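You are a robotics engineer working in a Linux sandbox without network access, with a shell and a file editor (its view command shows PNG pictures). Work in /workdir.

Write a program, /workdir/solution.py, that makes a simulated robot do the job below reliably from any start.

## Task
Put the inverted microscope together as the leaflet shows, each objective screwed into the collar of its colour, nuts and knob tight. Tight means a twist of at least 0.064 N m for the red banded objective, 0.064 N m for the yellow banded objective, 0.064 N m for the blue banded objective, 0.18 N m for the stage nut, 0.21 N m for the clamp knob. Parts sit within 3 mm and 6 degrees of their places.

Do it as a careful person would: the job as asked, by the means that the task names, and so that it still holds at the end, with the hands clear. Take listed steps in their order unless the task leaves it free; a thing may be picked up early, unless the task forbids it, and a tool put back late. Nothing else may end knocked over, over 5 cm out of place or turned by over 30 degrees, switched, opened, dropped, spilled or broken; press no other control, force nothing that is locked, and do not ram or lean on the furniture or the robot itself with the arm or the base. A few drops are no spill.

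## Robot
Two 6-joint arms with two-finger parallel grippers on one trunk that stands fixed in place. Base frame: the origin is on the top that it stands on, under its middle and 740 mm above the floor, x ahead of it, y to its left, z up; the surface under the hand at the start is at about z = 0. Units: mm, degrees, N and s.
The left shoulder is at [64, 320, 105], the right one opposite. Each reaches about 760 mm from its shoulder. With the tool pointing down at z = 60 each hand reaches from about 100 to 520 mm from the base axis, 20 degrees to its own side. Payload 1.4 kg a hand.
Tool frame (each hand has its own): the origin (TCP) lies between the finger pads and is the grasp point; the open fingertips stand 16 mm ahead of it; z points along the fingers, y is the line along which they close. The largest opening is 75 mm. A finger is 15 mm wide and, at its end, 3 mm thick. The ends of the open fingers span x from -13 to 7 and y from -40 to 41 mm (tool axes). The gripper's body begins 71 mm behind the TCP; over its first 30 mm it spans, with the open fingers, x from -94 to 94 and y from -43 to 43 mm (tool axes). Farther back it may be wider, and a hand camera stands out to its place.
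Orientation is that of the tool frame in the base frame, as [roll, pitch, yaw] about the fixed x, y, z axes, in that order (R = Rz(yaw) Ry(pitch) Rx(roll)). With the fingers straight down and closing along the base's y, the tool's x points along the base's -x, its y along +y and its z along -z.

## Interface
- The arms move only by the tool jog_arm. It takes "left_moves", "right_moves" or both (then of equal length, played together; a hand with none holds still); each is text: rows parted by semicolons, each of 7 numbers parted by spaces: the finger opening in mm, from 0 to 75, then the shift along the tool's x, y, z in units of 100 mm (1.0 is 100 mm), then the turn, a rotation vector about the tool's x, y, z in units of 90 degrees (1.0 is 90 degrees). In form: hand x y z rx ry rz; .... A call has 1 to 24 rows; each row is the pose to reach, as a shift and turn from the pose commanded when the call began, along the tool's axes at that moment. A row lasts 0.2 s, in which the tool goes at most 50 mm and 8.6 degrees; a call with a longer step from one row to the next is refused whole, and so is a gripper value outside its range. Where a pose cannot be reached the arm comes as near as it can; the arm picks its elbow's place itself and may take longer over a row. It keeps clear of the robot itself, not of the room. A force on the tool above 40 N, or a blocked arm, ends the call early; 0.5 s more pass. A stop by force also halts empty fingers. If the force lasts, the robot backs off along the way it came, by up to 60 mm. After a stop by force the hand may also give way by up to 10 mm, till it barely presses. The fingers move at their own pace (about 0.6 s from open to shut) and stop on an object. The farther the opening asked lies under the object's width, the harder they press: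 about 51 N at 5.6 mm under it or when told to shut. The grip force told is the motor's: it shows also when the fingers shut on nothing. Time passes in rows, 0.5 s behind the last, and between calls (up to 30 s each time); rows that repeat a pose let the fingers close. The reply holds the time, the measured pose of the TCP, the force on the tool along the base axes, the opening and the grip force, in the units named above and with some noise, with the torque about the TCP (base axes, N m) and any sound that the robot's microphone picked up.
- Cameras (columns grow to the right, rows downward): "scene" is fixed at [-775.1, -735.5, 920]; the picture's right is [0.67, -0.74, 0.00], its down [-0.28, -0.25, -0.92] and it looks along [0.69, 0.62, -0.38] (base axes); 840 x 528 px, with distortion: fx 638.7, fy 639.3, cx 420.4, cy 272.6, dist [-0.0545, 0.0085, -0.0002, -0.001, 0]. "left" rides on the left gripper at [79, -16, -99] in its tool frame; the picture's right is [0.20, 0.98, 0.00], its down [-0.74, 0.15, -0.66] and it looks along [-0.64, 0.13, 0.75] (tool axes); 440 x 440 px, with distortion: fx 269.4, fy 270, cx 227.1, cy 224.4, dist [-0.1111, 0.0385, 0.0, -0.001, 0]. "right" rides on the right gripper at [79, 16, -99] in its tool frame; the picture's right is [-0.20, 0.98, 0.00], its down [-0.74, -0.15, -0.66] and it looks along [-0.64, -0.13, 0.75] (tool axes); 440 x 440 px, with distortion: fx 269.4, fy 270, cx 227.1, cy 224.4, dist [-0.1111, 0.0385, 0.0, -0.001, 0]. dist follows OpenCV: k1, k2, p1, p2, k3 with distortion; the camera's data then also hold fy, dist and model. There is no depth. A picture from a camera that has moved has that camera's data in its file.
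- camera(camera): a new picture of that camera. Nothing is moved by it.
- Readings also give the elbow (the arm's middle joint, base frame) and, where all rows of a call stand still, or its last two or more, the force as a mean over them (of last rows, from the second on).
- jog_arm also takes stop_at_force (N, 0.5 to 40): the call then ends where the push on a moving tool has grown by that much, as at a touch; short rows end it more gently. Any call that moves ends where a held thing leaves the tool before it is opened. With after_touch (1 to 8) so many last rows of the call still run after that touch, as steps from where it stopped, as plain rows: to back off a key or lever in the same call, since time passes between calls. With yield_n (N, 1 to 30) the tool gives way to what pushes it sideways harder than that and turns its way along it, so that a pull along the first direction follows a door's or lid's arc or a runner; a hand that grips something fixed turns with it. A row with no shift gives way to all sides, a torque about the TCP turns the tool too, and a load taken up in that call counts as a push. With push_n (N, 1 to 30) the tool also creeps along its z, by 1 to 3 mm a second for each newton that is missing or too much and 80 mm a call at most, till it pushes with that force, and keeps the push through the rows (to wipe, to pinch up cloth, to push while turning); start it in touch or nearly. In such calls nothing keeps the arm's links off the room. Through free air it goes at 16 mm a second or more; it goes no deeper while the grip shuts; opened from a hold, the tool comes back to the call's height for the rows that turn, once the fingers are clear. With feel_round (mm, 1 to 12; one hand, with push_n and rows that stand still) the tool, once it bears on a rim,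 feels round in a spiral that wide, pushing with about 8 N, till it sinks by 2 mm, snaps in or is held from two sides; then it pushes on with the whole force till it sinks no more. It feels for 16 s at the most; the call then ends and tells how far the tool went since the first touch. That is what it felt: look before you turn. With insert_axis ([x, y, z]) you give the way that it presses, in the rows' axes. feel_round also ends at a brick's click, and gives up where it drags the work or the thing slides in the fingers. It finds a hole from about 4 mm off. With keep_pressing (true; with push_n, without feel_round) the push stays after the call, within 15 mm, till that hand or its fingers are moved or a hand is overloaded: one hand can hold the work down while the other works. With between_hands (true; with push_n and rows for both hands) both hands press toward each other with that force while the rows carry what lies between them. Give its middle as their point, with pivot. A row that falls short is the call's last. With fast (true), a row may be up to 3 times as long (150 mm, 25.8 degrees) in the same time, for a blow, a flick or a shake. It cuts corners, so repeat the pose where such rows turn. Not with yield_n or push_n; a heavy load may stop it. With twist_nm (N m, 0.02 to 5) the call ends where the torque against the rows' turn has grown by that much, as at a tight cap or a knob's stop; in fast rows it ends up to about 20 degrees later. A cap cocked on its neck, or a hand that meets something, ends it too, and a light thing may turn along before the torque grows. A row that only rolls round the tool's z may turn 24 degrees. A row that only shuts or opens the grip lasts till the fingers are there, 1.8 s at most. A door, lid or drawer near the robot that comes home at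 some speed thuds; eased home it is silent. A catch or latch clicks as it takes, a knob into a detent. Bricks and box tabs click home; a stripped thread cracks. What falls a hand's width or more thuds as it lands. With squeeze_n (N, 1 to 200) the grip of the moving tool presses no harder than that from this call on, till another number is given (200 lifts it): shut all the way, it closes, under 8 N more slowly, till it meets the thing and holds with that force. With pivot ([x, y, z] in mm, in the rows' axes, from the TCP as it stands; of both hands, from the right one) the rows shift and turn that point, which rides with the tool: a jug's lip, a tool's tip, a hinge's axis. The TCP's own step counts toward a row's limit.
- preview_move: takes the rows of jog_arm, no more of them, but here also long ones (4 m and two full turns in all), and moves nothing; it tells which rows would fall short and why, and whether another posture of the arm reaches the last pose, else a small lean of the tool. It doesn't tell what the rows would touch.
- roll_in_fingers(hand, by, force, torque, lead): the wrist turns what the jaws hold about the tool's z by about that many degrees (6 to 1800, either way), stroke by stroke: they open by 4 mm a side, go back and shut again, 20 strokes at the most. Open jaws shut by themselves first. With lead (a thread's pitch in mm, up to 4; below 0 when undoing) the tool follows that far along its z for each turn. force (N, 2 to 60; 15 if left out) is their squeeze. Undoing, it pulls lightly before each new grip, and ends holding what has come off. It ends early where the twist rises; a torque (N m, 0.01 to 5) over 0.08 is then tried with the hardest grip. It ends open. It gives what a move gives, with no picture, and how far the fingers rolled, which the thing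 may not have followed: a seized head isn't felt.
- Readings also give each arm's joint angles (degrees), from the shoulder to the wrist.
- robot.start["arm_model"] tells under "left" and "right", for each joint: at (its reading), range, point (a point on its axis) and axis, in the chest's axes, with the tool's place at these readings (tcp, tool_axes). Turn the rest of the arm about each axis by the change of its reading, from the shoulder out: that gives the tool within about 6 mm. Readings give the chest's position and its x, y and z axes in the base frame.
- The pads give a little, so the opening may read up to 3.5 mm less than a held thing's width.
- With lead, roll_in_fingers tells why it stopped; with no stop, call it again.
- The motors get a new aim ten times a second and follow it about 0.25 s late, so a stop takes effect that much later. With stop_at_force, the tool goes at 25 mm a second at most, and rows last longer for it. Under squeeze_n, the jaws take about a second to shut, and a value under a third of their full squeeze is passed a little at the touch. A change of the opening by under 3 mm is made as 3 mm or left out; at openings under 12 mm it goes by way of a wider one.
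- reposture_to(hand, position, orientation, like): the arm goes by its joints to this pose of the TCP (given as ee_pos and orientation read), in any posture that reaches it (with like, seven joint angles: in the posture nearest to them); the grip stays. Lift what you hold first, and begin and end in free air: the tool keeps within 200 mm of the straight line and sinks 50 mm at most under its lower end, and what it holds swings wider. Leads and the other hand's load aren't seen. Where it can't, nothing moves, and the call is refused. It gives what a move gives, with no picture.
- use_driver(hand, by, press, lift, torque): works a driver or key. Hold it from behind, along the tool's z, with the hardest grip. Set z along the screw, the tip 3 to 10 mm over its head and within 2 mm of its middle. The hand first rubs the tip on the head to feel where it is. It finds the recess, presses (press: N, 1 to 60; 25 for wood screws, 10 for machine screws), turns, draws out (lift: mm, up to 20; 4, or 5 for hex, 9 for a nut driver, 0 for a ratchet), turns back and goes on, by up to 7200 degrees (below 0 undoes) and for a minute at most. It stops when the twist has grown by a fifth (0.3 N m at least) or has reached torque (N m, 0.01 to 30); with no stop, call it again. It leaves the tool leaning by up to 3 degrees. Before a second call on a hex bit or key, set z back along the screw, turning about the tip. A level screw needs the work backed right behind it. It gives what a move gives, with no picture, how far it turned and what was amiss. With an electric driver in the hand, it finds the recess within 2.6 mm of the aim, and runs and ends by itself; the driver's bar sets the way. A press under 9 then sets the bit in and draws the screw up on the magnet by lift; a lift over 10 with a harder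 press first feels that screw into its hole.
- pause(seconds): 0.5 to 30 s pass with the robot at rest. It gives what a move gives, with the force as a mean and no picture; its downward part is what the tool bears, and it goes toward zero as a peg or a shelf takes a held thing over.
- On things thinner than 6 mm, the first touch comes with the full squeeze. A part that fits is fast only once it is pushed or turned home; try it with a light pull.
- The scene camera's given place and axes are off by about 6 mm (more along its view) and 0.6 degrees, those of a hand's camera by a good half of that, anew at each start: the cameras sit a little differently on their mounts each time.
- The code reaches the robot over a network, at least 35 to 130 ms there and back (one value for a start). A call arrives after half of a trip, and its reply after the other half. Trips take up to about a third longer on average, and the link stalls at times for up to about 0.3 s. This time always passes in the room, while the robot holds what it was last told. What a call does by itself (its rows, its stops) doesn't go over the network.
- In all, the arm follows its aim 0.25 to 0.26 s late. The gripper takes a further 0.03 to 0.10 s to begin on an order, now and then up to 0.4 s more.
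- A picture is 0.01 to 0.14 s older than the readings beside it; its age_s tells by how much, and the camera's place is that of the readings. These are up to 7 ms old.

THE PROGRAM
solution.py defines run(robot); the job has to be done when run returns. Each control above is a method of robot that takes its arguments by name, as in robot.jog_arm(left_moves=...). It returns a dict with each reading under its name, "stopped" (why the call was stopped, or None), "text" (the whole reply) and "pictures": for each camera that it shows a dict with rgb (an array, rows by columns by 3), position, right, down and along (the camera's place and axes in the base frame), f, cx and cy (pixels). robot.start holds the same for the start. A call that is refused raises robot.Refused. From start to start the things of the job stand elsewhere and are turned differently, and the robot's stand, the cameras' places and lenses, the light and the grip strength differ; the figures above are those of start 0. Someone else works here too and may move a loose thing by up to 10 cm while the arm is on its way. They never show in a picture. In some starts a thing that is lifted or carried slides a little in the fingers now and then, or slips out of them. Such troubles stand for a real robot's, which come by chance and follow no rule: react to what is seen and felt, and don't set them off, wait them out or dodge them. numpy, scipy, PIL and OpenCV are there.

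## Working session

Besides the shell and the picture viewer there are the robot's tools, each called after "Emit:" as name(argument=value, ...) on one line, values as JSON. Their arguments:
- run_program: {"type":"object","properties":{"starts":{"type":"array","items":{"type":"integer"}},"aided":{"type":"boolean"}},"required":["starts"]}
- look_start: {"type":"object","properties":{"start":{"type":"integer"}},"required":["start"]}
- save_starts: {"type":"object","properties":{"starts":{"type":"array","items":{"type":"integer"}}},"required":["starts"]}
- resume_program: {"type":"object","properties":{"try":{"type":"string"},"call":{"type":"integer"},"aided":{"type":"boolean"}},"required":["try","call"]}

Start 0 reads:
t: 0.0
left_ee_pos: [70.2, 570.7, 131.1]
left_orientation: [179.9, -0.1, -179.7]
left_contact_force: [-0.2, 0.0, 0.6]
left_wrist_torque: [-0.03, -0.02, 0.0]
left_finger_gap: 74.9
left_gripper_force: 0.1
left_joint angles: [-78.6, 0.8, 0.0, 102.5, 76.6, 90.1, -78.4]
left_elbow: [64.8, 323.0, 369.1]
right_ee_pos: [397.7, -297.9, 129.6]
right_orientation: [179.9, -0.4, 179.7]
right_contact_force: [0.8, 0.0, 0.6]
right_wrist_torque: [-0.01, -0.01, -0.04]
right_finger_gap: 74.9
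right_gripper_force: 0.0
right_joint angles: [0.2, 25.3, 0.0, 72.6, 82.6, 89.9, 0.6]
right_elbow: [192.9, -299.1, 344.1]
chest position: [-0.1, -0.1, 104.9]
chest axes: [[1.0, 0.0, 0.0], [0.0, 1.0, 0.0], [0.0, 0.0, 1.0]]
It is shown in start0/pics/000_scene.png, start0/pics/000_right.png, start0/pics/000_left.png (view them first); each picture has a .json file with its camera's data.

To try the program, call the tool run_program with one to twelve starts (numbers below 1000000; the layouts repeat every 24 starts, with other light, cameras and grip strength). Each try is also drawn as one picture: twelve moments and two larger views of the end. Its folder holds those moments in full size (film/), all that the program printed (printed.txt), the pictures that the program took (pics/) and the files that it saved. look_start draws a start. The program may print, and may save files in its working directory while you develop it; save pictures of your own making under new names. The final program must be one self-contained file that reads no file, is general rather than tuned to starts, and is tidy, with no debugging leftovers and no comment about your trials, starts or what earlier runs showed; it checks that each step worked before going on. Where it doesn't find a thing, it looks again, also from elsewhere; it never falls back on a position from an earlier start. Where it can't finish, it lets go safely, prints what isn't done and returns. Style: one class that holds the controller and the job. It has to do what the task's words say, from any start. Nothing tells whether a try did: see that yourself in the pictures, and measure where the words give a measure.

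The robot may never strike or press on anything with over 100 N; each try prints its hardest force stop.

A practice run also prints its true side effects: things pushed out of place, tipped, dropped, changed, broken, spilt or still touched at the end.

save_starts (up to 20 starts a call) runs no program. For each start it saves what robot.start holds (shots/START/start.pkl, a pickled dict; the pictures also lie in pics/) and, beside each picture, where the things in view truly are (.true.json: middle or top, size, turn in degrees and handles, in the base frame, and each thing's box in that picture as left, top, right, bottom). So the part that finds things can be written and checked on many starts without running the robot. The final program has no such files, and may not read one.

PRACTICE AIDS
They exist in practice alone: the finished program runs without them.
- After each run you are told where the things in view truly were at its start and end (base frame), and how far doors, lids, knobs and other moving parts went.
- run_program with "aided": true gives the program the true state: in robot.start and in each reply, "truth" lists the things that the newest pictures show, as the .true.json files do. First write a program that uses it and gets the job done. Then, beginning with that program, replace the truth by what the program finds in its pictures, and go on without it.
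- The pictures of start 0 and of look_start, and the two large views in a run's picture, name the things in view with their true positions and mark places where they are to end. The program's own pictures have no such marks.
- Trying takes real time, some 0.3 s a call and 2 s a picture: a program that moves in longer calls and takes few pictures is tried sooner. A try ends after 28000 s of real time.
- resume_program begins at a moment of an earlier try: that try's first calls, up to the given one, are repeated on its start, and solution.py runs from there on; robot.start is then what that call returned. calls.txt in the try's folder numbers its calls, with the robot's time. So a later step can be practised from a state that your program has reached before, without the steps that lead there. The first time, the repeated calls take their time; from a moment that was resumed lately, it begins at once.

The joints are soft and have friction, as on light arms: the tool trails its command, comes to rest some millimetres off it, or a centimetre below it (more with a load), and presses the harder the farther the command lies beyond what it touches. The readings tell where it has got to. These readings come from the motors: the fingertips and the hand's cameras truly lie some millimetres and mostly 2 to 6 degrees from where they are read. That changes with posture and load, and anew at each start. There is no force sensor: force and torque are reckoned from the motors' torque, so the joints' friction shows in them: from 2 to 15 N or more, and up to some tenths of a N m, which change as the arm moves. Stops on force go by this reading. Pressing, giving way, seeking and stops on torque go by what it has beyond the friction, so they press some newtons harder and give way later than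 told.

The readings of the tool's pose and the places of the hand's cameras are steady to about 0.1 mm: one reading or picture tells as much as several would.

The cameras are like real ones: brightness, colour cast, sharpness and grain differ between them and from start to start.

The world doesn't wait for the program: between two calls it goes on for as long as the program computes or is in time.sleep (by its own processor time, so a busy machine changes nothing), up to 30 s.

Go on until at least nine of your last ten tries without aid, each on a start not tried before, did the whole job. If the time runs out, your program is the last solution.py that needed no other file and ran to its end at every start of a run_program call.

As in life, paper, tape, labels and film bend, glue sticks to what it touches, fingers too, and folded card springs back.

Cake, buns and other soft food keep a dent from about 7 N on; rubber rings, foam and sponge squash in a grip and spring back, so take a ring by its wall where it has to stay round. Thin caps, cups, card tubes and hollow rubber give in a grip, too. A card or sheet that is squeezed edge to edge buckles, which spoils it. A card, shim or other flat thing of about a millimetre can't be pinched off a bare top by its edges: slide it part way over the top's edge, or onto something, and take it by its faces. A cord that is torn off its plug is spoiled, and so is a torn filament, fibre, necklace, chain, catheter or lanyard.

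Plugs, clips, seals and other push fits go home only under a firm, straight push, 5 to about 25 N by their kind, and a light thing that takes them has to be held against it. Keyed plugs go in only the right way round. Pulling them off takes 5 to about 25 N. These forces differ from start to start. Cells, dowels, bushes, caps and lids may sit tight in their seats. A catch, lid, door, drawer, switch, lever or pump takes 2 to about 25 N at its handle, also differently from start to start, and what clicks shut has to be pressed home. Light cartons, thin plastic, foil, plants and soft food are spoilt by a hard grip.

```bash
cd /workdir; ls -laR . | head -50; for f in start0/pics/*.json; do echo $f; cat $f; echo; done; nproc; free -g; python3 -V; pip list 2>/dev/null
```

```text
.:
total 16
drwxr-xr-x  4 agent agent 4096 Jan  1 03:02 .
drwxr-xr-x 22 root  root  4096 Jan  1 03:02 ..
drwxr-xr-x  2 agent agent 4096 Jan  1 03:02 pics
drwxr-xr-x  3 agent agent 4096 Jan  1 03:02 start0

./pics:
total 8
drwxr-xr-x 2 agent agent 4096 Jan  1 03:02 .
drwxr-xr-x 4 agent agent 4096 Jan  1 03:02 ..

./start0:
total 12
drwxr-xr-x 3 agent agent 4096 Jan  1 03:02 .
drwxr-xr-x 4 agent agent 4096 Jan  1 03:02 ..
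drwxr-xr-x 2 agent agent 4096 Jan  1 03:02 pics

./start0/pics:
total 1048
drwxr-xr-x 2 agent agent   4096 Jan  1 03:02 .
drwxr-xr-x 3 agent agent   4096 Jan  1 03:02 ..
-rw-r--r-- 1 agent agent    267 Jan  1  1970 000_left.json
-rw-r--r-- 1 agent agent 226212 Jan  1  1970 000_left.png
-rw-r--r-- 1 agent agent    272 Jan  1  1970 000_right.json
-rw-r--r-- 1 agent agent 264732 Jan  1  1970 000_right.png
-rw-r--r-- 1 agent agent    276 Jan  1  1970 000_scene.json
-rw-r--r-- 1 agent agent 554917 Jan  1  1970 000_scene.png
start0/pics/000_left.json
{"position": [-8.9, 554.2, 230.6], "right": [-0.2075, 0.9783, 0.003], "down": [0.739, 0.1547, 0.6557], "along": [0.6409, 0.1382, -0.7551], "f": 269.4, "cx": 227.1, "cy": 224.4, "fy": 270.0, "dist": [-0.1111, 0.0385, 0.0, -0.001, 0], "model": "radial", "age_s": 0.021}
start0/pics/000_right.json
{"position": [319.4, -281.1, 230.2], "right": [0.2079, 0.9782, 0.0008], "down": [0.7428, -0.1584, 0.6504], "along": [0.6364, -0.1347, -0.7595], "f": 269.4, "cx": 227.1, "cy": 224.4, "fy": 270.0, "dist": [-0.1111, 0.0385, 0.0, -0.001, 0], "model": "radial", "age_s": 0.026}
start0/pics/000_scene.json
{"position": [-775.1, -735.5, 920.0], "right": [0.6684, -0.7438, 0.0], "down": [-0.2828, -0.2542, -0.9249], "along": [0.6879, 0.6182, -0.3803], "f": 638.7, "cx": 420.4, "cy": 272.6, "fy": 639.3, "dist": [-0.0545, 0.0085, -0.0002, -0.001, 0], "model": "radial", "age_s": 0.025}
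2
               total        used        free      shared  buff/cache   available
Mem:               3           0           3           0           0           3
Swap:              0           0           0
Python 3.13.15
```

View /workdir/start0/pics/000_scene.png

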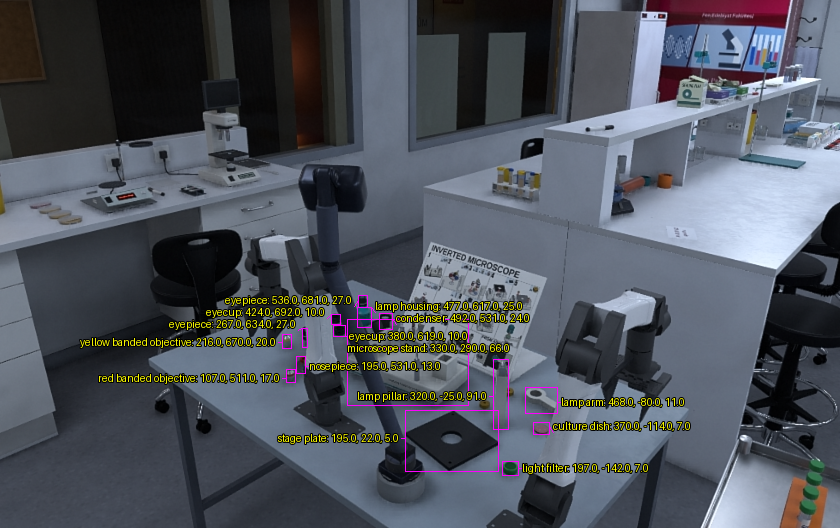

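View /workdir/start0/pics/000_right.png

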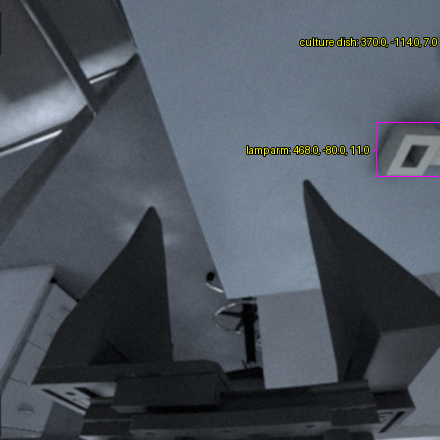

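View /workdir/start0/pics/000_left.png

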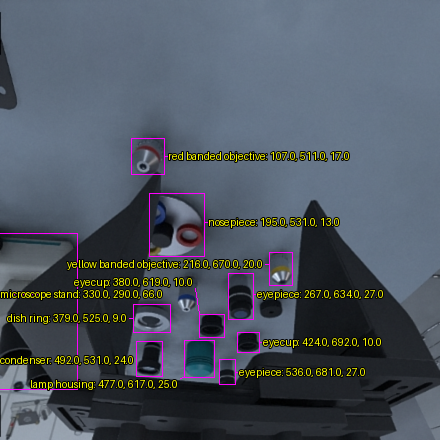

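Emit:
save_starts(starts=[0,1,2,3,4,5,6,7,8,9,10,11,12,13,14,15,16,17,18,19])

```text
shots/0: start.pkl, pics/000_scene.true.json, pics/000_right.true.json, pics/000_left.true.json
shots/1: start.pkl, pics/000_scene.true.json, pics/000_right.true.json, pics/000_left.true.json
shots/2: start.pkl, pics/000_scene.true.json, pics/000_right.true.json, pics/000_left.true.json
shots/3: start.pkl, pics/000_scene.true.json, pics/000_right.true.json, pics/000_left.true.json
shots/4: start.pkl, pics/000_scene.true.json, pics/000_right.true.json, pics/000_left.true.json
shots/5: start.pkl, pics/000_scene.true.json, pics/000_right.true.json, pics/000_left.true.json
shots/6: start.pkl, pics/000_scene.true.json, pics/000_right.true.json, pics/000_left.true.json
shots/7: start.pkl, pics/000_scene.true.json, pics/000_right.true.json, pics/000_left.true.json
shots/8: start.pkl, pics/000_scene.true.json, pics/000_right.true.json, pics/000_left.true.json
shots/9: start.pkl, pics/000_scene.true.json, pics/000_right.true.json, pics/000_left.true.json
shots/10: start.pkl, pics/000_scene.true.json, pics/000_right.true.json, pics/000_left.true.json
shots/11: start.pkl, pics/000_scene.true.json, pics/000_right.true.json, pics/000_left.true.json
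shots/12: start.pkl, pics/000_scene.true.json, pics/000_right.true.json, pics/000_left.true.json
shots/13: start.pkl, pics/000_scene.true.json, pics/000_right.true.json, pics/000_left.true.json
shots/14: start.pkl, pics/000_scene.true.json, pics/000_right.true.json, pics/000_left.true.json
shots/15: start.pkl, pics/000_scene.true.json, pics/000_right.true.json, pics/000_left.true.json
shots/16: start.pkl, pics/000_scene.true.json, pics/000_right.true.json, pics/000_left.true.json
shots/17: start.pkl, pics/000_scene.true.json, pics/000_right.true.json, pics/000_left.true.json
shots/18: start.pkl, pics/000_scene.true.json, pics/000_right.true.json, pics/000_left.true.json
shots/19: start.pkl, pics/000_scene.true.json, pics/000_right.true.json, pics/000_left.true.json
```

Emit:
look_start(start=1)

```text
t: 0.0
left_ee_pos: [87.4, 642.4, 132.0]
left_orientation: [179.6, 0.1, -179.8]
left_contact_force: [-0.5, 0.1, 0.7]
left_wrist_torque: [0.02, -0.03, 0.0]
left_finger_gap: 75.0
left_gripper_force: 0.1
left_joint angles: [-78.2, 16.8, 0.0, 83.6, 79.1, 90.0, -78.1]
left_elbow: [80.0, 394.0, 357.9]
right_ee_pos: [399.1, -297.4, 131.0]
right_orientation: [179.8, 0.3, 179.6]
right_contact_force: [-0.6, -0.8, 0.2]
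right_wrist_torque: [0.01, -0.01, 0.0]
right_finger_gap: 75.0
right_gripper_force: 0.0
right_joint angles: [0.3, 24.9, 0.0, 72.7, 82.0, 89.8, 0.6]
right_elbow: [191.0, -299.0, 345.1]
chest position: [-0.0, -0.2, 105.0]
chest axes: [[1.0, 0.0, 0.0], [0.0, 1.0, 0.0], [0.0, 0.0, 1.0]]
pictures: runs/002_start1/pics/000_scene.png, runs/002_start1/pics/000_right.png, runs/002_start1/pics/000_left.png
```

```bash
cd /workdir; ls -R shots/0 runs; cat shots/0/pics/000_scene.true.json; echo; cat shots/0/pics/000_left.true.json; echo; python3 -c "
import pickle
d=pickle.load(open('shots/0/start.pkl','rb'))
for k,v in d.items():
    if k=='pictures':
        for c,p in v.items(): print(c,{a:(b if a!='rgb' else b.shape) for a,b in p.items()})
    else: print(k,':',v)
"; python3 -c "
import numpy, scipy, cv2, PIL; print(numpy.__version__, scipy.__version__, cv2.__version__, PIL.__version__)
import pkgutil; print([m.name for m in pkgutil.iter_modules() if 'site-packages' in str(m.module_finder)])"; which gcc g++ cc
```

```text
runs:
002_start1

runs/002_start1:
pics

runs/002_start1/pics:
000_left.json
000_left.png
000_right.json
000_right.png
000_scene.json
000_scene.png

shots/0:
pics
start.pkl

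shots/0/pics:
000_left.json
000_left.png
000_left.true.json
000_right.json
000_right.png
000_right.true.json
000_scene.json
000_scene.png
000_scene.true.json
{"time_s": 0.0, "things": [{"name": "microscope stand", "centre": [330.0, 290.0, 66.0], "size": [298.0, 178.0, 132.0], "yaw": -82.0, "tilt": 0, "foot_top_z": [0.0, 132.0], "box": [347, 319, 468, 405]}, {"name": "nosepiece", "centre": [195.0, 531.0, 13.0], "size": [86.0, 86.0, 25.0], "yaw": -90.0, "tilt": 0, "foot_top_z": [0.0, 25.0], "box": [296, 356, 305, 373]}, {"name": "stage plate", "centre": [195.0, 22.0, 5.0], "size": [160.0, 150.0, 10.0], "yaw": -100.0, "tilt": 0, "foot_top_z": [0.0, 10.0], "box": [405, 410, 498, 471]}, {"name": "dish ring", "centre": [379.0, 525.0, 9.0], "size": [58.0, 58.0, 17.0], "yaw": -89.0, "tilt": 0, "foot_top_z": [0.0, 17.0]}, {"name": "culture dish", "centre": [370.0, -114.0, 7.0], "size": [35.0, 35.0, 13.0], "yaw": -116.0, "tilt": 0, "foot_top_z": [0.0, 13.0], "box": [533, 422, 549, 434]}, {"name": "lamp pillar", "centre": [320.0, -25.0, 91.0], "size": [26.0, 32.0, 181.0], "yaw": -54.0, "tilt": 0, "foot_top_z": [0.0, 181.0], "box": [493, 359, 508, 429]}, {"name": "lamp arm", "centre": [468.0, -80.0, 11.0], "size": [156.0, 52.0, 22.0], "yaw": -101.0, "tilt": 0, "foot_top_z": [0.0, 22.0], "box": [525, 387, 557, 413]}, {"name": "condenser", "centre": [492.0, 531.0, 24.0], "size": [40.0, 40.0, 48.0], "yaw": -72.0, "tilt": 0, "foot_top_z": [0.0, 48.0], "box": [379, 313, 392, 329]}, {"name": "light filter", "centre": [197.0, -142.0, 7.0], "size": [32.0, 32.0, 14.0], "yaw": -65.0, "tilt": 0, "foot_top_z": [0.0, 14.0], "box": [502, 461, 518, 475]}, {"name": "lamp housing", "centre": [477.0, 617.0, 25.0], "size": [50.0, 50.0, 50.0], "yaw": -86.0, "tilt": 0, "foot_top_z": [0.0, 50.0], "box":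 [357, 307, 371, 327]}, {"name": "eyepiece", "centre": [267.0, 634.0, 27.0], "size": [30.0, 30.0, 54.0], "yaw": -112.0, "tilt": 0, "foot_top_z": [0.0, 54.0], "box": [302, 328, 307, 347]}, {"name": "eyecup", "centre": [380.0, 619.0, 10.0], "size": [38.0, 38.0, 20.0], "yaw": -108.0, "tilt": 0, "foot_top_z": [0.0, 20.0], "box": [333, 325, 345, 336]}, {"name": "eyepiece", "centre": [536.0, 681.0, 27.0], "size": [30.0, 30.0, 54.0], "yaw": -124.0, "tilt": 0, "foot_top_z": [0.0, 54.0], "box": [358, 295, 367, 307]}, {"name": "eyecup", "centre": [424.0, 692.0, 10.0], "size": [38.0, 38.0, 20.0], "yaw": -65.0, "tilt": 0, "foot_top_z": [0.0, 20.0], "box": [331, 314, 340, 324]}, {"name": "red banded objective", "centre": [107.0, 511.0, 17.0], "size": [22.0, 22.0, 33.0], "yaw": -103.0, "tilt": 0, "foot_top_z": [0.0, 33.0], "box": [286, 369, 295, 382]}, {"name": "yellow banded objective", "centre": [216.0, 670.0, 20.0], "size": [22.0, 22.0, 39.0], "yaw": -78.0, "tilt": 0, "foot_top_z": [0.0, 39.0], "box": [282, 334, 291, 348]}]}
{"time_s": 0.0, "things": [{"name": "microscope stand", "centre": [330.0, 290.0, 66.0], "size": [298.0, 178.0, 132.0], "yaw": -82.0, "tilt": 0, "foot_top_z": [0.0, 132.0], "box": [-3, 233, 77, 389]}, {"name": "nosepiece", "centre": [195.0, 531.0, 13.0], "size": [86.0, 86.0, 25.0], "yaw": -90.0, "tilt": 0, "foot_top_z": [0.0, 25.0], "box": [149, 193, 204, 256]}, {"name": "stage plate", "centre": [195.0, 22.0, 5.0], "size": [160.0, 150.0, 10.0], "yaw": -100.0, "tilt": 0, "foot_top_z": [0.0, 10.0]}, {"name": "dish ring", "centre": [379.0, 525.0, 9.0], "size": [58.0, 58.0, 17.0], "yaw": -89.0, "tilt": 0, "foot_top_z": [0.0, 17.0], "box": [133, 304, 170, 332]}, {"name": "culture dish", "centre": [370.0, -114.0, 7.0], "size": [35.0, 35.0, 13.0], "yaw": -116.0, "tilt":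 0, "foot_top_z": [0.0, 13.0]}, {"name": "lamp pillar", "centre": [320.0, -25.0, 91.0], "size": [26.0, 32.0, 181.0], "yaw": -54.0, "tilt": 0, "foot_top_z": [0.0, 181.0]}, {"name": "lamp arm", "centre": [468.0, -80.0, 11.0], "size": [156.0, 52.0, 22.0], "yaw": -101.0, "tilt": 0, "foot_top_z": [0.0, 22.0]}, {"name": "condenser", "centre": [492.0, 531.0, 24.0], "size": [40.0, 40.0, 48.0], "yaw": -72.0, "tilt": 0, "foot_top_z": [0.0, 48.0], "box": [136, 341, 162, 376]}, {"name": "light filter", "centre": [197.0, -142.0, 7.0], "size": [32.0, 32.0, 14.0], "yaw": -65.0, "tilt": 0, "foot_top_z": [0.0, 14.0]}, {"name": "lamp housing", "centre": [477.0, 617.0, 25.0], "size": [50.0, 50.0, 50.0], "yaw": -86.0, "tilt": 0, "foot_top_z": [0.0, 50.0], "box": [184, 340, 214, 377]}, {"name": "eyepiece", "centre": [267.0, 634.0, 27.0], "size": [30.0, 30.0, 54.0], "yaw": -112.0, "tilt": 0, "foot_top_z": [0.0, 54.0], "box": [228, 273, 253, 319]}, {"name": "eyecup", "centre": [380.0, 619.0, 10.0], "size": [38.0, 38.0, 20.0], "yaw": -108.0, "tilt": 0, "foot_top_z": [0.0, 20.0], "box": [199, 314, 224, 337]}, {"name": "eyepiece", "centre": [536.0, 681.0, 27.0], "size": [30.0, 30.0, 54.0], "yaw": -124.0, "tilt": 0, "foot_top_z": [0.0, 54.0], "box": [219, 359, 235, 384]}, {"name": "eyecup", "centre": [424.0, 692.0, 10.0], "size": [38.0, 38.0, 20.0], "yaw": -65.0, "tilt": 0, "foot_top_z": [0.0, 20.0], "box": [237, 332, 259, 352]}, {"name": "red banded objective", "centre": [107.0, 511.0, 17.0], "size": [22.0, 22.0, 33.0], "yaw": -103.0, "tilt": 0, "foot_top_z": [0.0, 33.0], "box": [131, 138, 164, 174]}, {"name": "yellow banded objective", "centre": [216.0, 670.0, 20.0], "size": [22.0, 22.0, 39.0], "yaw": -78.0, "tilt": 0, "foot_top_z": [0.0, 39.0], "box": [269, 252, 292, 285]}]}
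stopped : None
text : t: 0.0
left_ee_pos: [70.2, 570.7, 131.1]
left_orientation: [179.9, -0.1, -179.7]
left_contact_force: [-0.2, 0.0, 0.6]
left_wrist_torque: [-0.03, -0.02, 0.0]
left_finger_gap: 74.9
left_gripper_force: 0.1
left_joint angles: [-78.6, 0.8, 0.0, 102.5, 76.6, 90.1, -78.4]
left_elbow: [64.8, 323.0, 369.1]
right_ee_pos: [397.7, -297.9, 129.6]
right_orientation: [179.9, -0.4, 179.7]
right_contact_force: [0.8, 0.0, 0.6]
right_wrist_torque: [-0.01, -0.01, -0.04]
right_finger_gap: 74.9
right_gripper_force: 0.0
right_joint angles: [0.2, 25.3, 0.0, 72.6, 82.6, 89.9, 0.6]
right_elbow: [192.9, -299.1, 344.1]
chest position: [-0.1, -0.1, 104.9]
chest axes: [[1.0, 0.0, 0.0], [0.0, 1.0, 0.0], [0.0, 0.0, 1.0]]
t : 0.0
left_ee_pos : [70.2, 570.7, 131.1]
left_orientation : [179.9, -0.1, -179.7]
left_contact_force : [-0.2, 0.0, 0.6]
left_wrist_torque : [-0.03, -0.02, 0.0]
left_finger_gap : 74.9
left_gripper_force : 0.1
left_joint angles : [-78.6, 0.8, 0.0, 102.5, 76.6, 90.1, -78.4]
left_elbow : [64.8, 323.0, 369.1]
right_ee_pos : [397.7, -297.9, 129.6]
right_orientation : [179.9, -0.4, 179.7]
right_contact_force : [0.8, 0.0, 0.6]
right_wrist_torque : [-0.01, -0.01, -0.04]
right_finger_gap : 74.9
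right_gripper_force : 0.0
right_joint angles : [0.2, 25.3, 0.0, 72.6, 82.6, 89.9, 0.6]
right_elbow : [192.9, -299.1, 344.1]
chest position : [-0.1, -0.1, 104.9]
chest axes : [[1.0, 0.0, 0.0], [0.0, 1.0, 0.0], [0.0, 0.0, 1.0]]
scene {'position': array([-775.1, -735.5,  920. ]), 'right': array([ 0.6684, -0.7438,  0.    ]), 'down': array([-0.2828, -0.2542, -0.9249]), 'along': array([ 0.6879,  0.6182, -0.3803]), 'f': 638.7, 'cx': 420.4, 'cy': 272.6, 'fy': 639.3, 'dist': array([-0.0545,  0.0085, -0.0002, -0.001 ,  0.    ]), 'model': 'radial', 'age_s': 0.025, 'rgb': (528, 840, 3)}
right {'position': array([ 319.4, -281.1,  230.2]), 'right': array([2.079e-01, 9.782e-01, 8.000e-04]), 'down': array([ 0.7428, -0.1584,  0.6504]), 'along': array([ 0.6364, -0.1347, -0.7595]), 'f': 269.4, 'cx': 227.1, 'cy': 224.4, 'fy': 270.0, 'dist': array([-0.1111,  0.0385,  0.    , -0.001 ,  0.    ]), 'model': 'radial', 'age_s': 0.026, 'rgb': (440, 440, 3)}
left {'position': array([ -8.9, 554.2, 230.6]), 'right': array([-0.2075,  0.9783,  0.003 ]), 'down': array([0.739 , 0.1547, 0.6557]), 'along': array([ 0.6409,  0.1382, -0.7551]), 'f': 269.4, 'cx': 227.1, 'cy': 224.4, 'fy': 270.0, 'dist': array([-0.1111,  0.0385,  0.    , -0.001 ,  0.    ]), 'model': 'radial', 'age_s': 0.021, 'rgb': (440, 440, 3)}
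arm_model : {'left': {'at': [-78.61, 0.76, 0.0, 102.5, 76.64, 90.13, -78.35], 'range': [[-148.0, 173.0], [-88.0, 118.0], [0.0, 0.0], [2.0, 175.0], [-88.0, 88.0], [2.0, 178.0], [-118.0, 118.0]], 'point': [[60.0, 300.0, -40.9], [64.0, 319.6, 0.0], [64.0, 319.6, 0.0], [64.7, 323.0, 264.0], [114.5, 570.3, 266.2], [122.3, 609.2, 192.3], [114.4, 570.5, 156.9]], 'axis': [[0.0, 0.0, -1.0], [-0.9803, 0.1975, 0.0], [0.0, 0.0, 0.0], [-0.9803, 0.1975, 0.0], [-0.9803, 0.1975, 0.0], [0.1975, 0.9803, 0.0017], [0.0019, -0.0021, 1.0]], 'slides': [False, False, False, False, False, False, False], 'tcp': [70.2, 570.6, 26.0], 'tool_axes': [[-1.0, -0.0045, 0.0019], [-0.0045, 1.0, 0.0021], [-0.0019, 0.0021, -1.0]]}, 'right': {'at': [0.24, 25.28, 0.0, 72.6, 82.56, 89.89, 0.56], 'range': [[-148.0, 173.0], [-88.0, 118.0], [0.0, 0.0], [2.0, 175.0], [-88.0, 88.0], [2.0, 178.0], [-118.0, 118.0]], 'point': [[60.0, -300.0, -40.9], [80.0, -299.9, 0.0], [80.0, -299.9, 0.0], [192.7, -299.4, 238.8], [443.6, -298.3, 264.6], [482.6, -298.2, 190.3], [442.8, -298.3, 155.3]], 'axis': [[0.0, 0.0, 1.0], [-0.0042, 1.0, 0.0], [0.0, 0.0, 0.0], [-0.0042, 1.0, 0.0], [-0.0042, 1.0, 0.0], [-1.0, -0.0042, 0.0077], [-0.0077, 0.0019, -1.0]], 'slides': [False, False, False, False, False, False, False], 'tcp': [397.8, -297.8, 24.7], 'tool_axes': [[-1.0, 0.0055, 0.0077], [0.0055, 1.0, 0.0018], [-0.0077, 0.0019, -1.0]]}}
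2.3.5 1.16.1 4.12.0 12.3.0
['OpenGL', 'PIL', 'absl', 'etils', 'fsspec', 'glfw', 'importlib_resources', 'mujoco', 'numpy', 'scipy', 'typing_extensions', 'zipp']which: no gcc in (/usr/local/sbin:/usr/local/bin:/usr/sbin:/usr/bin:/sbin:/bin)
which: no g++ in (/usr/local/sbin:/usr/local/bin:/usr/sbin:/usr/bin:/sbin:/bin)
which: no cc in (/usr/local/sbin:/usr/local/bin:/usr/sbin:/usr/bin:/sbin:/bin)
```

View /workdir/runs/002_start1/pics/000_scene.png

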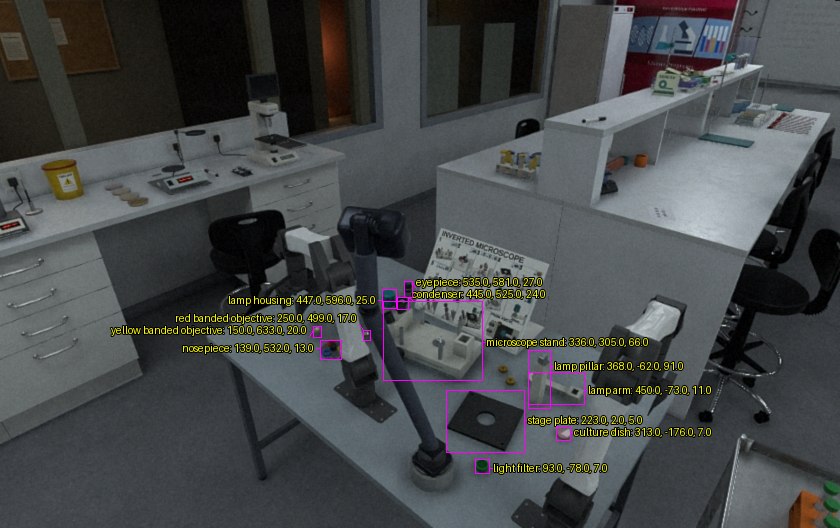

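```bash
cd /workdir; mkdir -p v; python3 -c "
from PIL import Image
for s in (0,1,2,3):
    im=Image.open(f'shots/{s}/pics/000_scene.png').crop((250,200,650,500)).resize((1600,1200),Image.LANCZOS); im.save(f'v/s{s}.png')
"; python3 - <<'E'
import json,glob,collections
D=collections.defaultdict(list)
for s in range(20):
    seen={}
    for c in ('scene','left','right'):
        for t in json.load(open(f'/workdir/shots/{s}/pics/000_{c}.true.json'))['things']:
            seen[(t['name'],tuple(t['centre']))]=t
    for t in seen.values(): D[t['name']].append((s,t['centre'],t['yaw'],t['size'],t['tilt']))
for k,v in D.items():
    print(k,v[0][3],len(v))
    print('   ',' '.join(f"{s}:({c[0]:.0f},{c[1]:.0f},{y:.0f})" for s,c,y,_,_ in v))
E
```

```text
microscope stand [298.0, 178.0, 132.0] 20
    0:(330,290,-82) 1:(336,305,-79) 2:(308,295,-74) 3:(297,296,-102) 4:(240,286,-91) 5:(289,298,-89) 6:(251,290,-94) 7:(252,293,-83) 8:(297,300,-113) 9:(265,272,-95) 10:(328,309,-81) 11:(245,291,-88) 12:(282,298,-81) 13:(327,278,-89) 14:(307,280,-88) 15:(341,306,-86) 16:(302,311,-90) 17:(249,286,-85) 18:(321,273,-87) 19:(314,278,-85)
nosepiece [86.0, 86.0, 25.0] 19
    0:(195,531,-90) 1:(139,532,-116) 2:(220,548,-81) 3:(207,545,-90) 4:(261,547,-90) 5:(245,530,-59) 6:(171,545,-94) 8:(202,541,-91) 9:(212,536,-74) 10:(254,547,-96) 11:(258,519,-94) 12:(258,532,-89) 13:(217,551,-94) 14:(139,410,-76) 15:(150,446,-58) 16:(137,475,-89) 17:(221,546,-75) 18:(187,527,-83) 19:(192,523,-57)
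stage plate [160.0, 150.0, 10.0] 20
    0:(195,22,-100) 1:(223,2,-76) 2:(211,1,-75) 3:(220,2,-105) 4:(274,3,-96) 5:(243,13,-107) 6:(185,8,-101) 7:(229,3,-90) 8:(222,-8,-97) 9:(287,-4,-95) 10:(174,12,-87) 11:(236,10,-73) 12:(235,22,-102) 13:(281,27,-92) 14:(289,24,-93) 15:(197,48,-90) 16:(175,61,-94) 17:(159,-11,-92) 18:(203,2,-81) 19:(276,-15,-89)
dish ring [58.0, 58.0, 17.0] 16
    0:(379,525,-89) 1:(330,556,-88) 4:(407,516,-98) 5:(358,494,-90) 6:(356,545,-77) 8:(366,530,-89) 9:(369,525,-78) 10:(350,552,-97) 11:(352,549,-84) 12:(358,506,-86) 14:(333,530,-117) 15:(362,513,-95) 16:(369,530,-81) 17:(332,516,-102) 18:(397,500,-90) 19:(326,490,-79)
culture dish [35.0, 35.0, 13.0] 20
    0:(370,-114,-116) 1:(313,-176,-77) 2:(205,-155,-83) 3:(368,-53,-124) 4:(255,-149,-75) 5:(382,-69,-112) 6:(279,-126,-107) 7:(291,-140,-119) 8:(332,-176,-72) 9:(332,-128,-69) 10:(395,-49,-67) 11:(304,-129,-111) 12:(350,-174,-92) 13:(419,-133,-102) 14:(271,-177,-108) 15:(227,-137,-89) 16:(289,-86,-118) 17:(242,-173,-127) 18:(425,-148,-122) 19:(229,-145,-88)
lamp pillar [26.0, 32.0, 181.0] 20
    0:(320,-25,-54) 1:(368,-62,-91) 2:(380,-172,-114) 3:(372,-163,-103) 4:(349,-171,-102) 5:(378,-155,-100) 6:(347,-177,-94) 7:(385,-33,-81) 8:(342,-39,-83) 9:(340,-182,-84) 10:(313,-35,-92) 11:(374,-154,-103) 12:(372,-61,-75) 13:(350,-112,-91) 14:(342,-154,-69) 15:(309,-79,-86) 16:(352,-116,-60) 17:(369,-135,-64) 18:(382,-45,-77) 19:(371,-168,-79)
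lamp arm [156.0, 52.0, 22.0] 20
    0:(468,-80,-101) 1:(450,-73,-84) 2:(457,-85,-100) 3:(483,-75,-86) 4:(528,-51,-117) 5:(462,-52,-93) 6:(440,-57,-126) 7:(470,-64,-99) 8:(422,-104,-100) 9:(467,-80,-73) 10:(565,-34,-119) 11:(477,-77,-84) 12:(442,-53,-92) 13:(531,-50,-61) 14:(460,-93,-105) 15:(495,-61,-108) 16:(424,-101,-96) 17:(502,-58,-72) 18:(522,-73,-105) 19:(551,-49,-67)
condenser [40.0, 40.0, 48.0] 19
    0:(492,531,-72) 1:(445,525,-90) 2:(442,538,-110) 3:(433,518,-104) 4:(376,440,-85) 5:(433,519,-122) 6:(405,453,-84) 7:(422,436,-73) 8:(509,469,-77) 9:(449,513,-92) 10:(435,533,-92) 11:(486,529,-93) 12:(434,474,-95) 13:(459,437,-97) 14:(445,460,-85) 15:(431,501,-84) 16:(440,470,-94) 18:(527,503,-64) 19:(423,526,-82)
light filter [32.0, 32.0, 14.0] 20
    0:(197,-142,-65) 1:(93,-78,-92) 2:(341,-39,-109) 3:(158,-154,-95) 4:(112,-85,-91) 5:(227,-132,-74) 6:(220,-157,-64) 7:(160,-150,-78) 8:(160,-156,-66) 9:(172,-84,-91) 10:(203,-105,-88) 11:(180,-131,-69) 12:(172,-172,-78) 13:(144,-10,-115) 14:(178,-119,-95) 15:(162,-168,-87) 16:(205,-146,-77) 17:(294,-71,-118) 18:(82,-113,-84) 19:(162,-6,-59)
lamp housing [50.0, 50.0, 50.0] 20
    0:(477,617,-86) 1:(447,596,-104) 2:(494,618,-119) 3:(540,592,-94) 4:(498,554,-80) 5:(495,603,-86) 6:(512,549,-115) 7:(482,572,-97) 8:(509,579,-122) 9:(456,584,-109) 10:(505,564,-106) 11:(466,603,-63) 12:(488,575,-75) 13:(506,594,-62) 14:(541,598,-113) 15:(516,582,-122) 16:(446,599,-78) 17:(496,547,-84) 18:(505,606,-85) 19:(478,615,-86)
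eyepiece [30.0, 30.0, 54.0] 39
    0:(267,634,-112) 0:(536,681,-124) 1:(234,592,-98) 1:(535,581,-86) 2:(322,606,-129) 2:(461,693,-99) 3:(267,644,-66) 3:(533,665,-79) 4:(309,628,-93) 4:(568,615,-100) 5:(301,633,-97) 5:(553,666,-100) 6:(289,545,-101) 6:(346,756,-126) 7:(260,627,-89) 7:(556,631,-98) 8:(288,580,-54) 9:(296,640,-101) 9:(547,612,-92) 10:(245,659,-109) 10:(471,652,-55) 11:(264,610,-94) 11:(439,679,-80) 12:(322,626,-82) 12:(498,703,-86) 13:(242,631,-82) 13:(456,680,-121) 14:(434,608,-78) 14:(483,702,-95) 15:(449,637,-94) 15:(544,681,-124) 16:(234,583,-100) 16:(523,597,-120) 17:(427,535,-91) 17:(514,611,-113) 18:(326,592,-67) 18:(571,667,-70) 19:(309,586,-104) 19:(460,692,-121)
eyecup [38.0, 38.0, 20.0] 40
    0:(380,619,-108) 0:(424,692,-65) 1:(303,633,-117) 1:(386,727,-119) 2:(424,605,-98) 2:(349,680,-115) 3:(425,614,-72) 3:(359,709,-79) 4:(388,628,-92) 4:(476,649,-61) 5:(370,623,-100) 5:(360,733,-102) 6:(389,629,-55) 6:(266,720,-96) 7:(319,645,-74) 7:(317,713,-75) 8:(375,631,-91) 8:(382,692,-86) 9:(384,627,-101) 9:(411,698,-99) 10:(407,627,-89) 10:(291,716,-99) 11:(372,639,-79) 11:(349,714,-95) 12:(411,577,-81) 12:(419,732,-96) 13:(482,519,-91) 13:(311,580,-119) 14:(342,631,-76) 14:(377,724,-95) 15:(283,515,-71) 15:(276,746,-69) 16:(351,623,-108) 16:(507,666,-88) 17:(419,599,-73) 17:(355,710,-111) 18:(385,636,-107) 18:(331,731,-96) 19:(351,639,-91) 19:(397,709,-101)
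red banded objective [22.0, 22.0, 33.0] 20
    0:(107,511,-103) 1:(250,499,-114) 2:(273,658,-84) 3:(153,624,-130) 4:(263,629,-82) 5:(106,626,-86) 6:(258,594,-103) 7:(144,502,-92) 8:(222,616,-65) 9:(111,593,-58) 10:(113,524,-67) 11:(211,621,-112) 12:(227,614,-94) 13:(188,654,-88) 14:(168,593,-52) 15:(174,617,-118) 16:(186,592,-75) 17:(103,595,-76) 18:(176,616,-90) 19:(165,649,-112)
yellow banded objective [22.0, 22.0, 39.0] 20
    0:(216,670,-78) 1:(150,633,-118) 2:(270,699,-100) 3:(254,699,-95) 4:(161,550,-102) 5:(232,670,-113) 6:(235,664,-85) 7:(141,566,-58) 8:(223,679,-52) 9:(246,686,-127) 10:(177,678,-61) 11:(151,541,-128) 12:(225,670,-84) 13:(249,680,-58) 14:(199,532,-102) 15:(261,624,-52) 16:(290,545,-54) 17:(273,684,-79) 18:(247,701,-113) 19:(271,637,-80)
blue banded objective [22.0, 22.0, 45.0] 6
    2:(136,570,-57) 3:(93,653,-51) 7:(130,628,-110) 8:(227,728,-59) 13:(115,578,-126) 17:(206,671,-106)
stage nut [26.0, 26.0, 14.0] 1
    7:(441,186,-77)
```

View /workdir/v/s0.png

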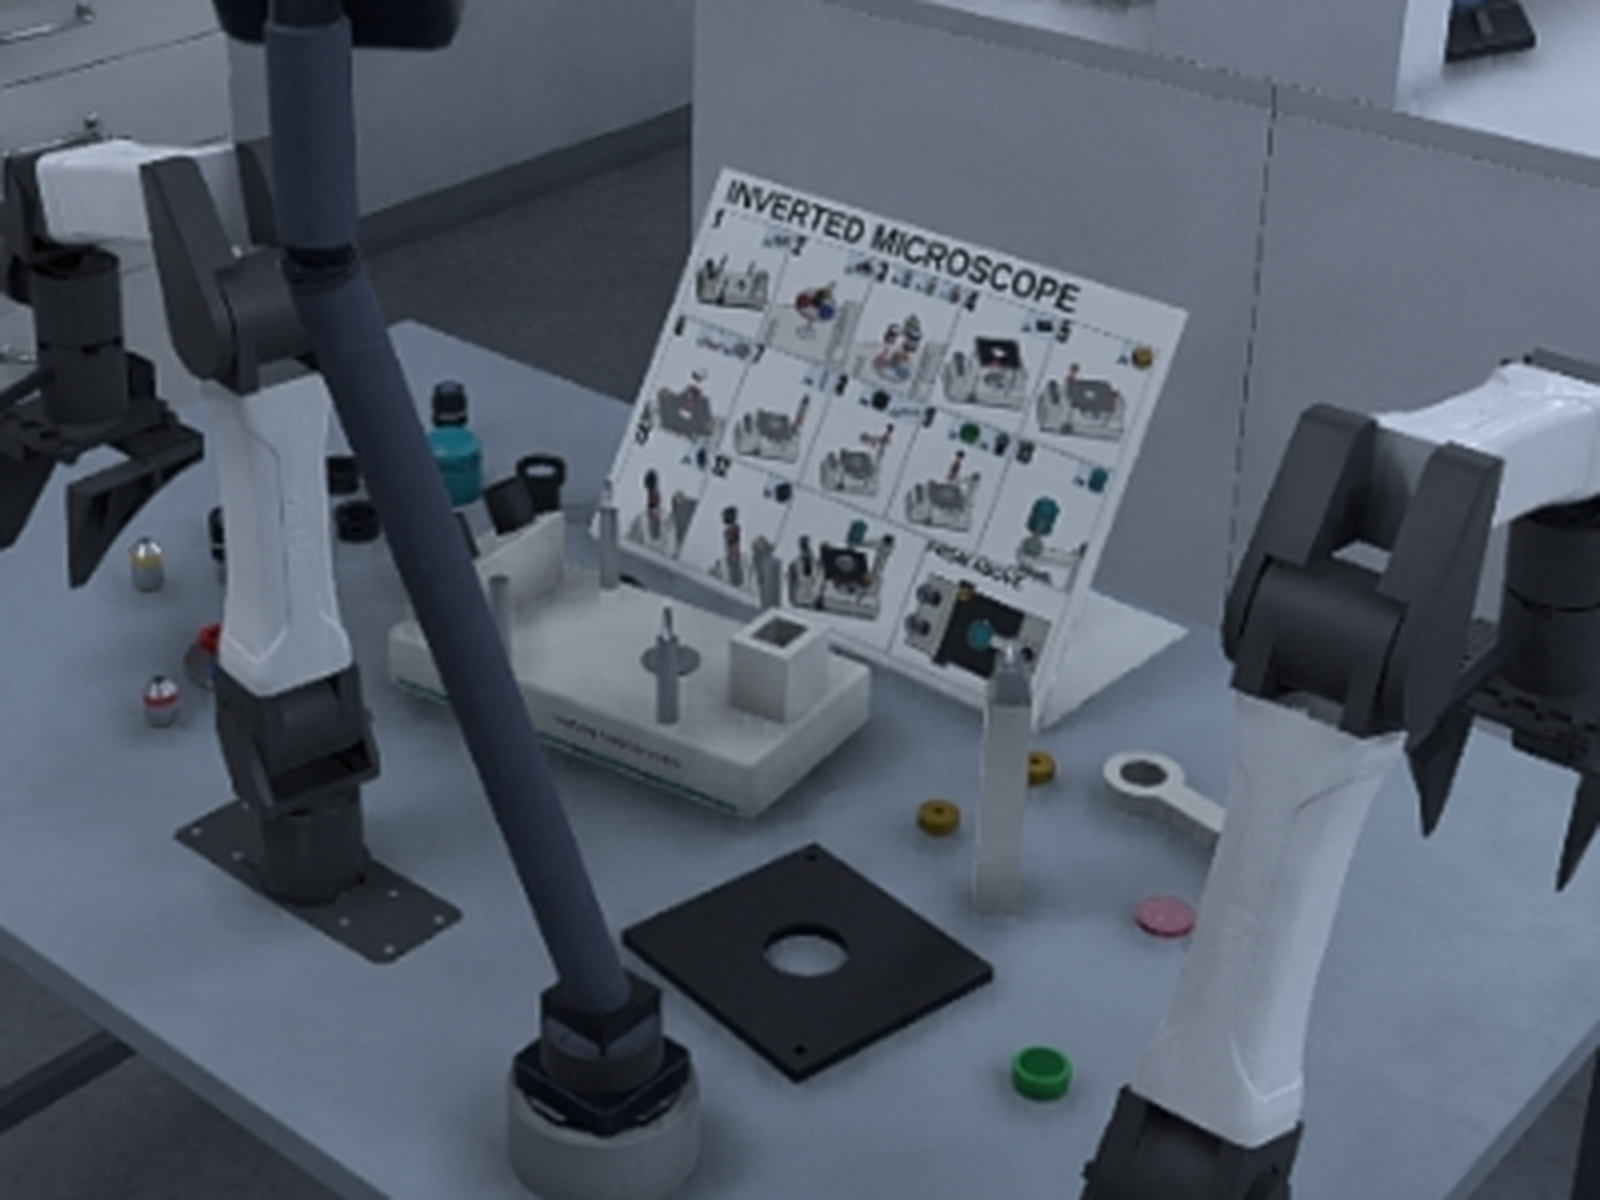

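```bash
cd /workdir; mkdir -p dev; cat > dev/base.py <<'E'
import numpy as np, cv2, pickle, time, os
from scipy.spatial.transform import Rotation as Rot
np.set_printoptions(precision=1, suppress=True, linewidth=160)
def eul(o): return Rot.from_euler('xyz', o, degrees=True).as_matrix()
def rz(a): return Rot.from_euler('z', a, degrees=True).as_matrix()
def ry(a): return Rot.from_euler('y', a, degrees=True).as_matrix()
def rx(a): return Rot.from_euler('x', a, degrees=True).as_matrix()
def rv(R): return Rot.from_matrix(R).as_rotvec(degrees=True)
def vr(v): return Rot.from_rotvec(v, degrees=True).as_matrix()
DOWN=np.diag([-1.,1,-1])
class B:
    def __init__(s, robot):
        s.r=robot; s.last=robot.start; s.log=[]
        s.cmd={h:s.pose(h) for h in ('left','right')}
        s.gap={h:75. for h in ('left','right')}
        s.keep(robot.start,'start')
    def keep(s,o,tag):
        s.last=o; s.log.append((tag,{h:(s.cmd[h][0].copy(),s.cmd[h][1].copy()) for h in s.cmd},o))
    def pose(s,h): return eul(s.last[h+'_orientation']), np.array(s.last[h+'_ee_pos'],float)
    def move(s,h,R=None,p=None,gap=None,step=40,ang=8,hold=0,**kw):
        R0,p0=s.cmd[h]
        R=R0 if R is None else R; p=p0 if p is None else np.array(p,float)
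        if gap is not None: s.gap[h]=gap
        w=rv(R0.T@R); n=max(1,int(np.ceil(max(np.linalg.norm(p-p0)/step,np.linalg.norm(w)/ang))))
        way=[(R0@vr(w*i/n),p0+(p-p0)*i/n) for i in range(1,n+1)]+[(R,p)]*hold
        while way:
            part,way=way[:24],way[24:]
            Ra,pa=s.cmd[h]
            rows=';'.join(' '.join('%.5f'%x for x in [s.gap[h],*(Ra.T@(q-pa)/100),*(rv(Ra.T@Q)/90)]) for Q,q in part)
            o=s.r.jog_arm(**{h+'_moves':rows},**kw)
            s.cmd[h]=part[-1]; s.keep(o,'move')
            if o['stopped']:
                print('STOPPED',o['stopped']); s.cmd[h]=s.pose(h); break
        Rm,pm=s.pose(h)
        print(h,'t',o['t'],'cmd',p,'err',pm-p,'rot',rv(Rm@R.T),'F',o[h+'_contact_force'],'gap',o[h+'_finger_gap'],'q',o[h+'_joint angles'])
        return o
    def pic(s,c,tag='pic'):
        o=s.r.camera(camera=c); s.keep(o,tag); return o['pictures'][c]
    def save(s):
        pickle.dump(s.log,open('log.pkl','wb'))
E
python3 - <<'E'
import numpy as np,cv2,json
c=json.load(open('/workdir/shots/0/pics/000_scene.json'))
K=np.array([[c['f'],0,c['cx']],[0,c['fy'],c['cy']],[0,0,1]]);R=np.array([c['right'],c['down'],c['along']]).T
def ray(u,v):
    x=cv2.undistortPoints(np.array([[[u,v]]],float),K,np.array(c['dist']))[0,0]; return R@np.array([*x,1])
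P=np.array(c['position'])
for u,v in [(595,535),(1040,728),(1187,632),(408,320)]:
    d=ray(250+u/4,200+v/4); print(P-d*P[2]/d[2])
for (u,v),y in [((724,168),450),((1187,313),130)]:
    d=ray(250+u/4,200+v/4); print(P+d*(y-P[1])/d[1])
E
```

```text
[477.24164498 479.39410624   0.        ]
[476.64083295  66.41328046   0.        ]
[652.8171832   60.64444314   0.        ]
[667.25706249 899.59152674   0.        ]
[591.69773889 450.         275.43312623]
[736.34377568 130.         202.1350628 ]
```

```bash
cd /workdir; cat > dev/kin.py <<'E'
import numpy as np
from scipy.spatial.transform import Rotation as Rot
def _rot(ax,deg):
    a=np.radians(deg); K=np.array([[0,-ax[2],ax[1]],[ax[2],0,-ax[0]],[-ax[1],ax[0],0]])
    return np.eye(3)+np.sin(a)*K+(1-np.cos(a))*K@K
class Arm:
    def __init__(s,m,chest=(0,0,105)):
        k=[0,1,3,4,5,6]
        s.at=np.array(m['at'])[k]; s.rng=np.array(m['range'])[k]
        s.pt=np.array(m['point'])[k]+chest; ax=np.array(m['axis'])[k]; s.ax=ax/np.linalg.norm(ax,axis=1)[:,None]
        s.tcp=np.array(m['tcp'])+chest; u,_,v=np.linalg.svd(np.array(m['tool_axes']).T); s.R=u@v
    def fk(s,q,full=False):
        R=np.eye(3); t=np.zeros(3); P=[];A=[]
        for i in range(6):
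            P.append(R@s.pt[i]+t); A.append(R@s.ax[i])
            Q=_rot(s.ax[i],q[i]-s.at[i]); t=t+R@(s.pt[i]-Q@s.pt[i]); R=R@Q
        if full: return R@s.R,R@s.tcp+t,np.array(P),np.array(A)
        return R@s.R,R@s.tcp+t
    def ik(s,R,p,q=None):
        q=s.at.copy() if q is None else np.array(q,float)
        for _ in range(60):
            Q,x,P,A=s.fk(q,True)
            e=np.r_[p-x,200*Rot.from_matrix(R@Q.T).as_rotvec()]
            if np.linalg.norm(e)<.02: break
            J=np.vstack([np.cross(A,x-P).T,200*A.T])
            d=np.degrees(np.linalg.solve(J.T@J+25*np.eye(6),J.T@e)); d*=min(1,20/np.abs(d).max())
            q=np.clip(q+d,s.rng[:,0],s.rng[:,1])
        return q,np.linalg.norm(e)
E
python3 - <<'E'
import sys; sys.path.insert(0,'/workdir/dev')
from base import *; from kin import *
d=pickle.load(open('/workdir/shots/0/start.pkl','rb'))
L=Arm(d['arm_model']['left']); Rr=Arm(d['arm_model']['right'])
for A in (L,Rr):
    R,p,P,Ax=A.fk([0,0,90,90,90,0],True); print(p,'\n',P,'\n',Ax,'\n',R)
for tilt in (0,10,20,30,45,60,90):
    print('tilt',tilt)
    for r in (100,150,200,250,300,350,400,450,500):
        zs=[z for z in range(0,500,10) if Rr.ik(ry(-tilt)@DOWN,np.array([60+r,-300,z]))[1]<.5]
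        print('  ',r,(min(zs),max(zs)) if zs else None,end='')
    print()
E
```

```text
[281.  300.  188.7] 
 [[ 60.  300.   64.1]
 [ 80.  299.9 105. ]
 [ 80.  299.9 369. ]
 [325.  300.  429. ]
 [364.6 300.  355.1]
 [325.  300.  319.7]] 
 [[ 0.  0. -1.]
 [ 0.  1.  0.]
 [ 0.  1. -0.]
 [ 0.  1. -0.]
 [ 1. -0. -0.]
 [ 0. -0.  1.]] 
 [[-1.  0. -0.]
 [ 0.  1.  0.]
 [ 0.  0. -1.]]
[ 281.  -300.   188.8] 
 [[  60.  -300.    64.1]
 [  80.  -300.   105. ]
 [  79.9 -300.   369.1]
 [ 324.9 -299.9  429. ]
 [ 364.5 -300.   355. ]
 [ 325.  -300.   319.7]] 
 [[ 0.  0.  1.]
 [-0.  1.  0.]
 [-0.  1. -0.]
 [-0.  1. -0.]
 [-1. -0.  0.]
 [-0.  0. -1.]] 
 [[-1. -0. -0.]
 [-0.  1. -0.]
 [ 0. -0. -1.]]
tilt 0
   100 (0, 150)   150 (0, 170)   200 (0, 170)   250 (0, 170)   300 (0, 160)   350 (0, 140)   400 (0, 110)   450 (0, 50)   500 None
tilt 10
   100 (0, 170)   150 (0, 190)   200 (0, 210)   250 (0, 210)   300 (0, 210)   350 (0, 200)   400 (0, 170)   450 (0, 120)   500 (0, 40)
tilt 20
   100 (0, 190)   150 (0, 220)   200 (0, 250)   250 (0, 260)   300 (0, 260)   350 (0, 250)   400 (0, 220)   450 (0, 190)   500 (0, 130)
tilt 30
   100 (0, 220)   150 (0, 260)   200 (0, 290)   250 (0, 300)   300 (0, 300)   350 (0, 300)   400 (0, 280)   450 (0, 250)   500 (0, 200)
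tilt 45
   100 (60, 290)   150 (0, 330)   200 (0, 360)   250 (0, 370)   300 (0, 370)   350 (0, 370)   400 (0, 350)   450 (0, 330)   500 (0, 290)
tilt 60
   100 (160, 370)   150 (100, 410)   200 (40, 430)   250 (20, 440)   300 (0, 450)   350 (0, 440)   400 (0, 420)   450 (0, 400)   500 (0, 370)
tilt 90
   100 (300, 490)   150 (270, 490)   200 (220, 490)   250 (150, 490)   300 (140, 490)   350 (90, 490)   400 (80, 490)   450 (60, 490)   500 (20, 490)
```

```bash
cd /workdir; cat > dev/e1.py <<'E'
def run(robot):
    b=B(robot)
    print(os.getcwd(), os.path.exists('/workdir/dev/base.py'))
    L=Arm(robot.start['arm_model']['left'])
    def go(p,tilt,yaw=0,h='left'):
        R=rz(yaw)@ry(-tilt)@DOWN
        print('ik',L.ik(R,np.array(p,float)))
        b.move(h,R,p)
    go([150,560,250],30,40); b.pic('left')
    go([300,300,290],30,0); b.pic('left')
    go([420,290,260],30,0); b.pic('left')
    for y in (380,290,200):
        go([500,y,235],30,0); b.pic('left')
    for y in (200,290,380):
        go([465,y,160],15,0); b.pic('left')
    b.pic('scene')
    b.save()
E
cat dev/base.py dev/kin.py dev/e1.py > solution.py
```

```text
(no output)
```

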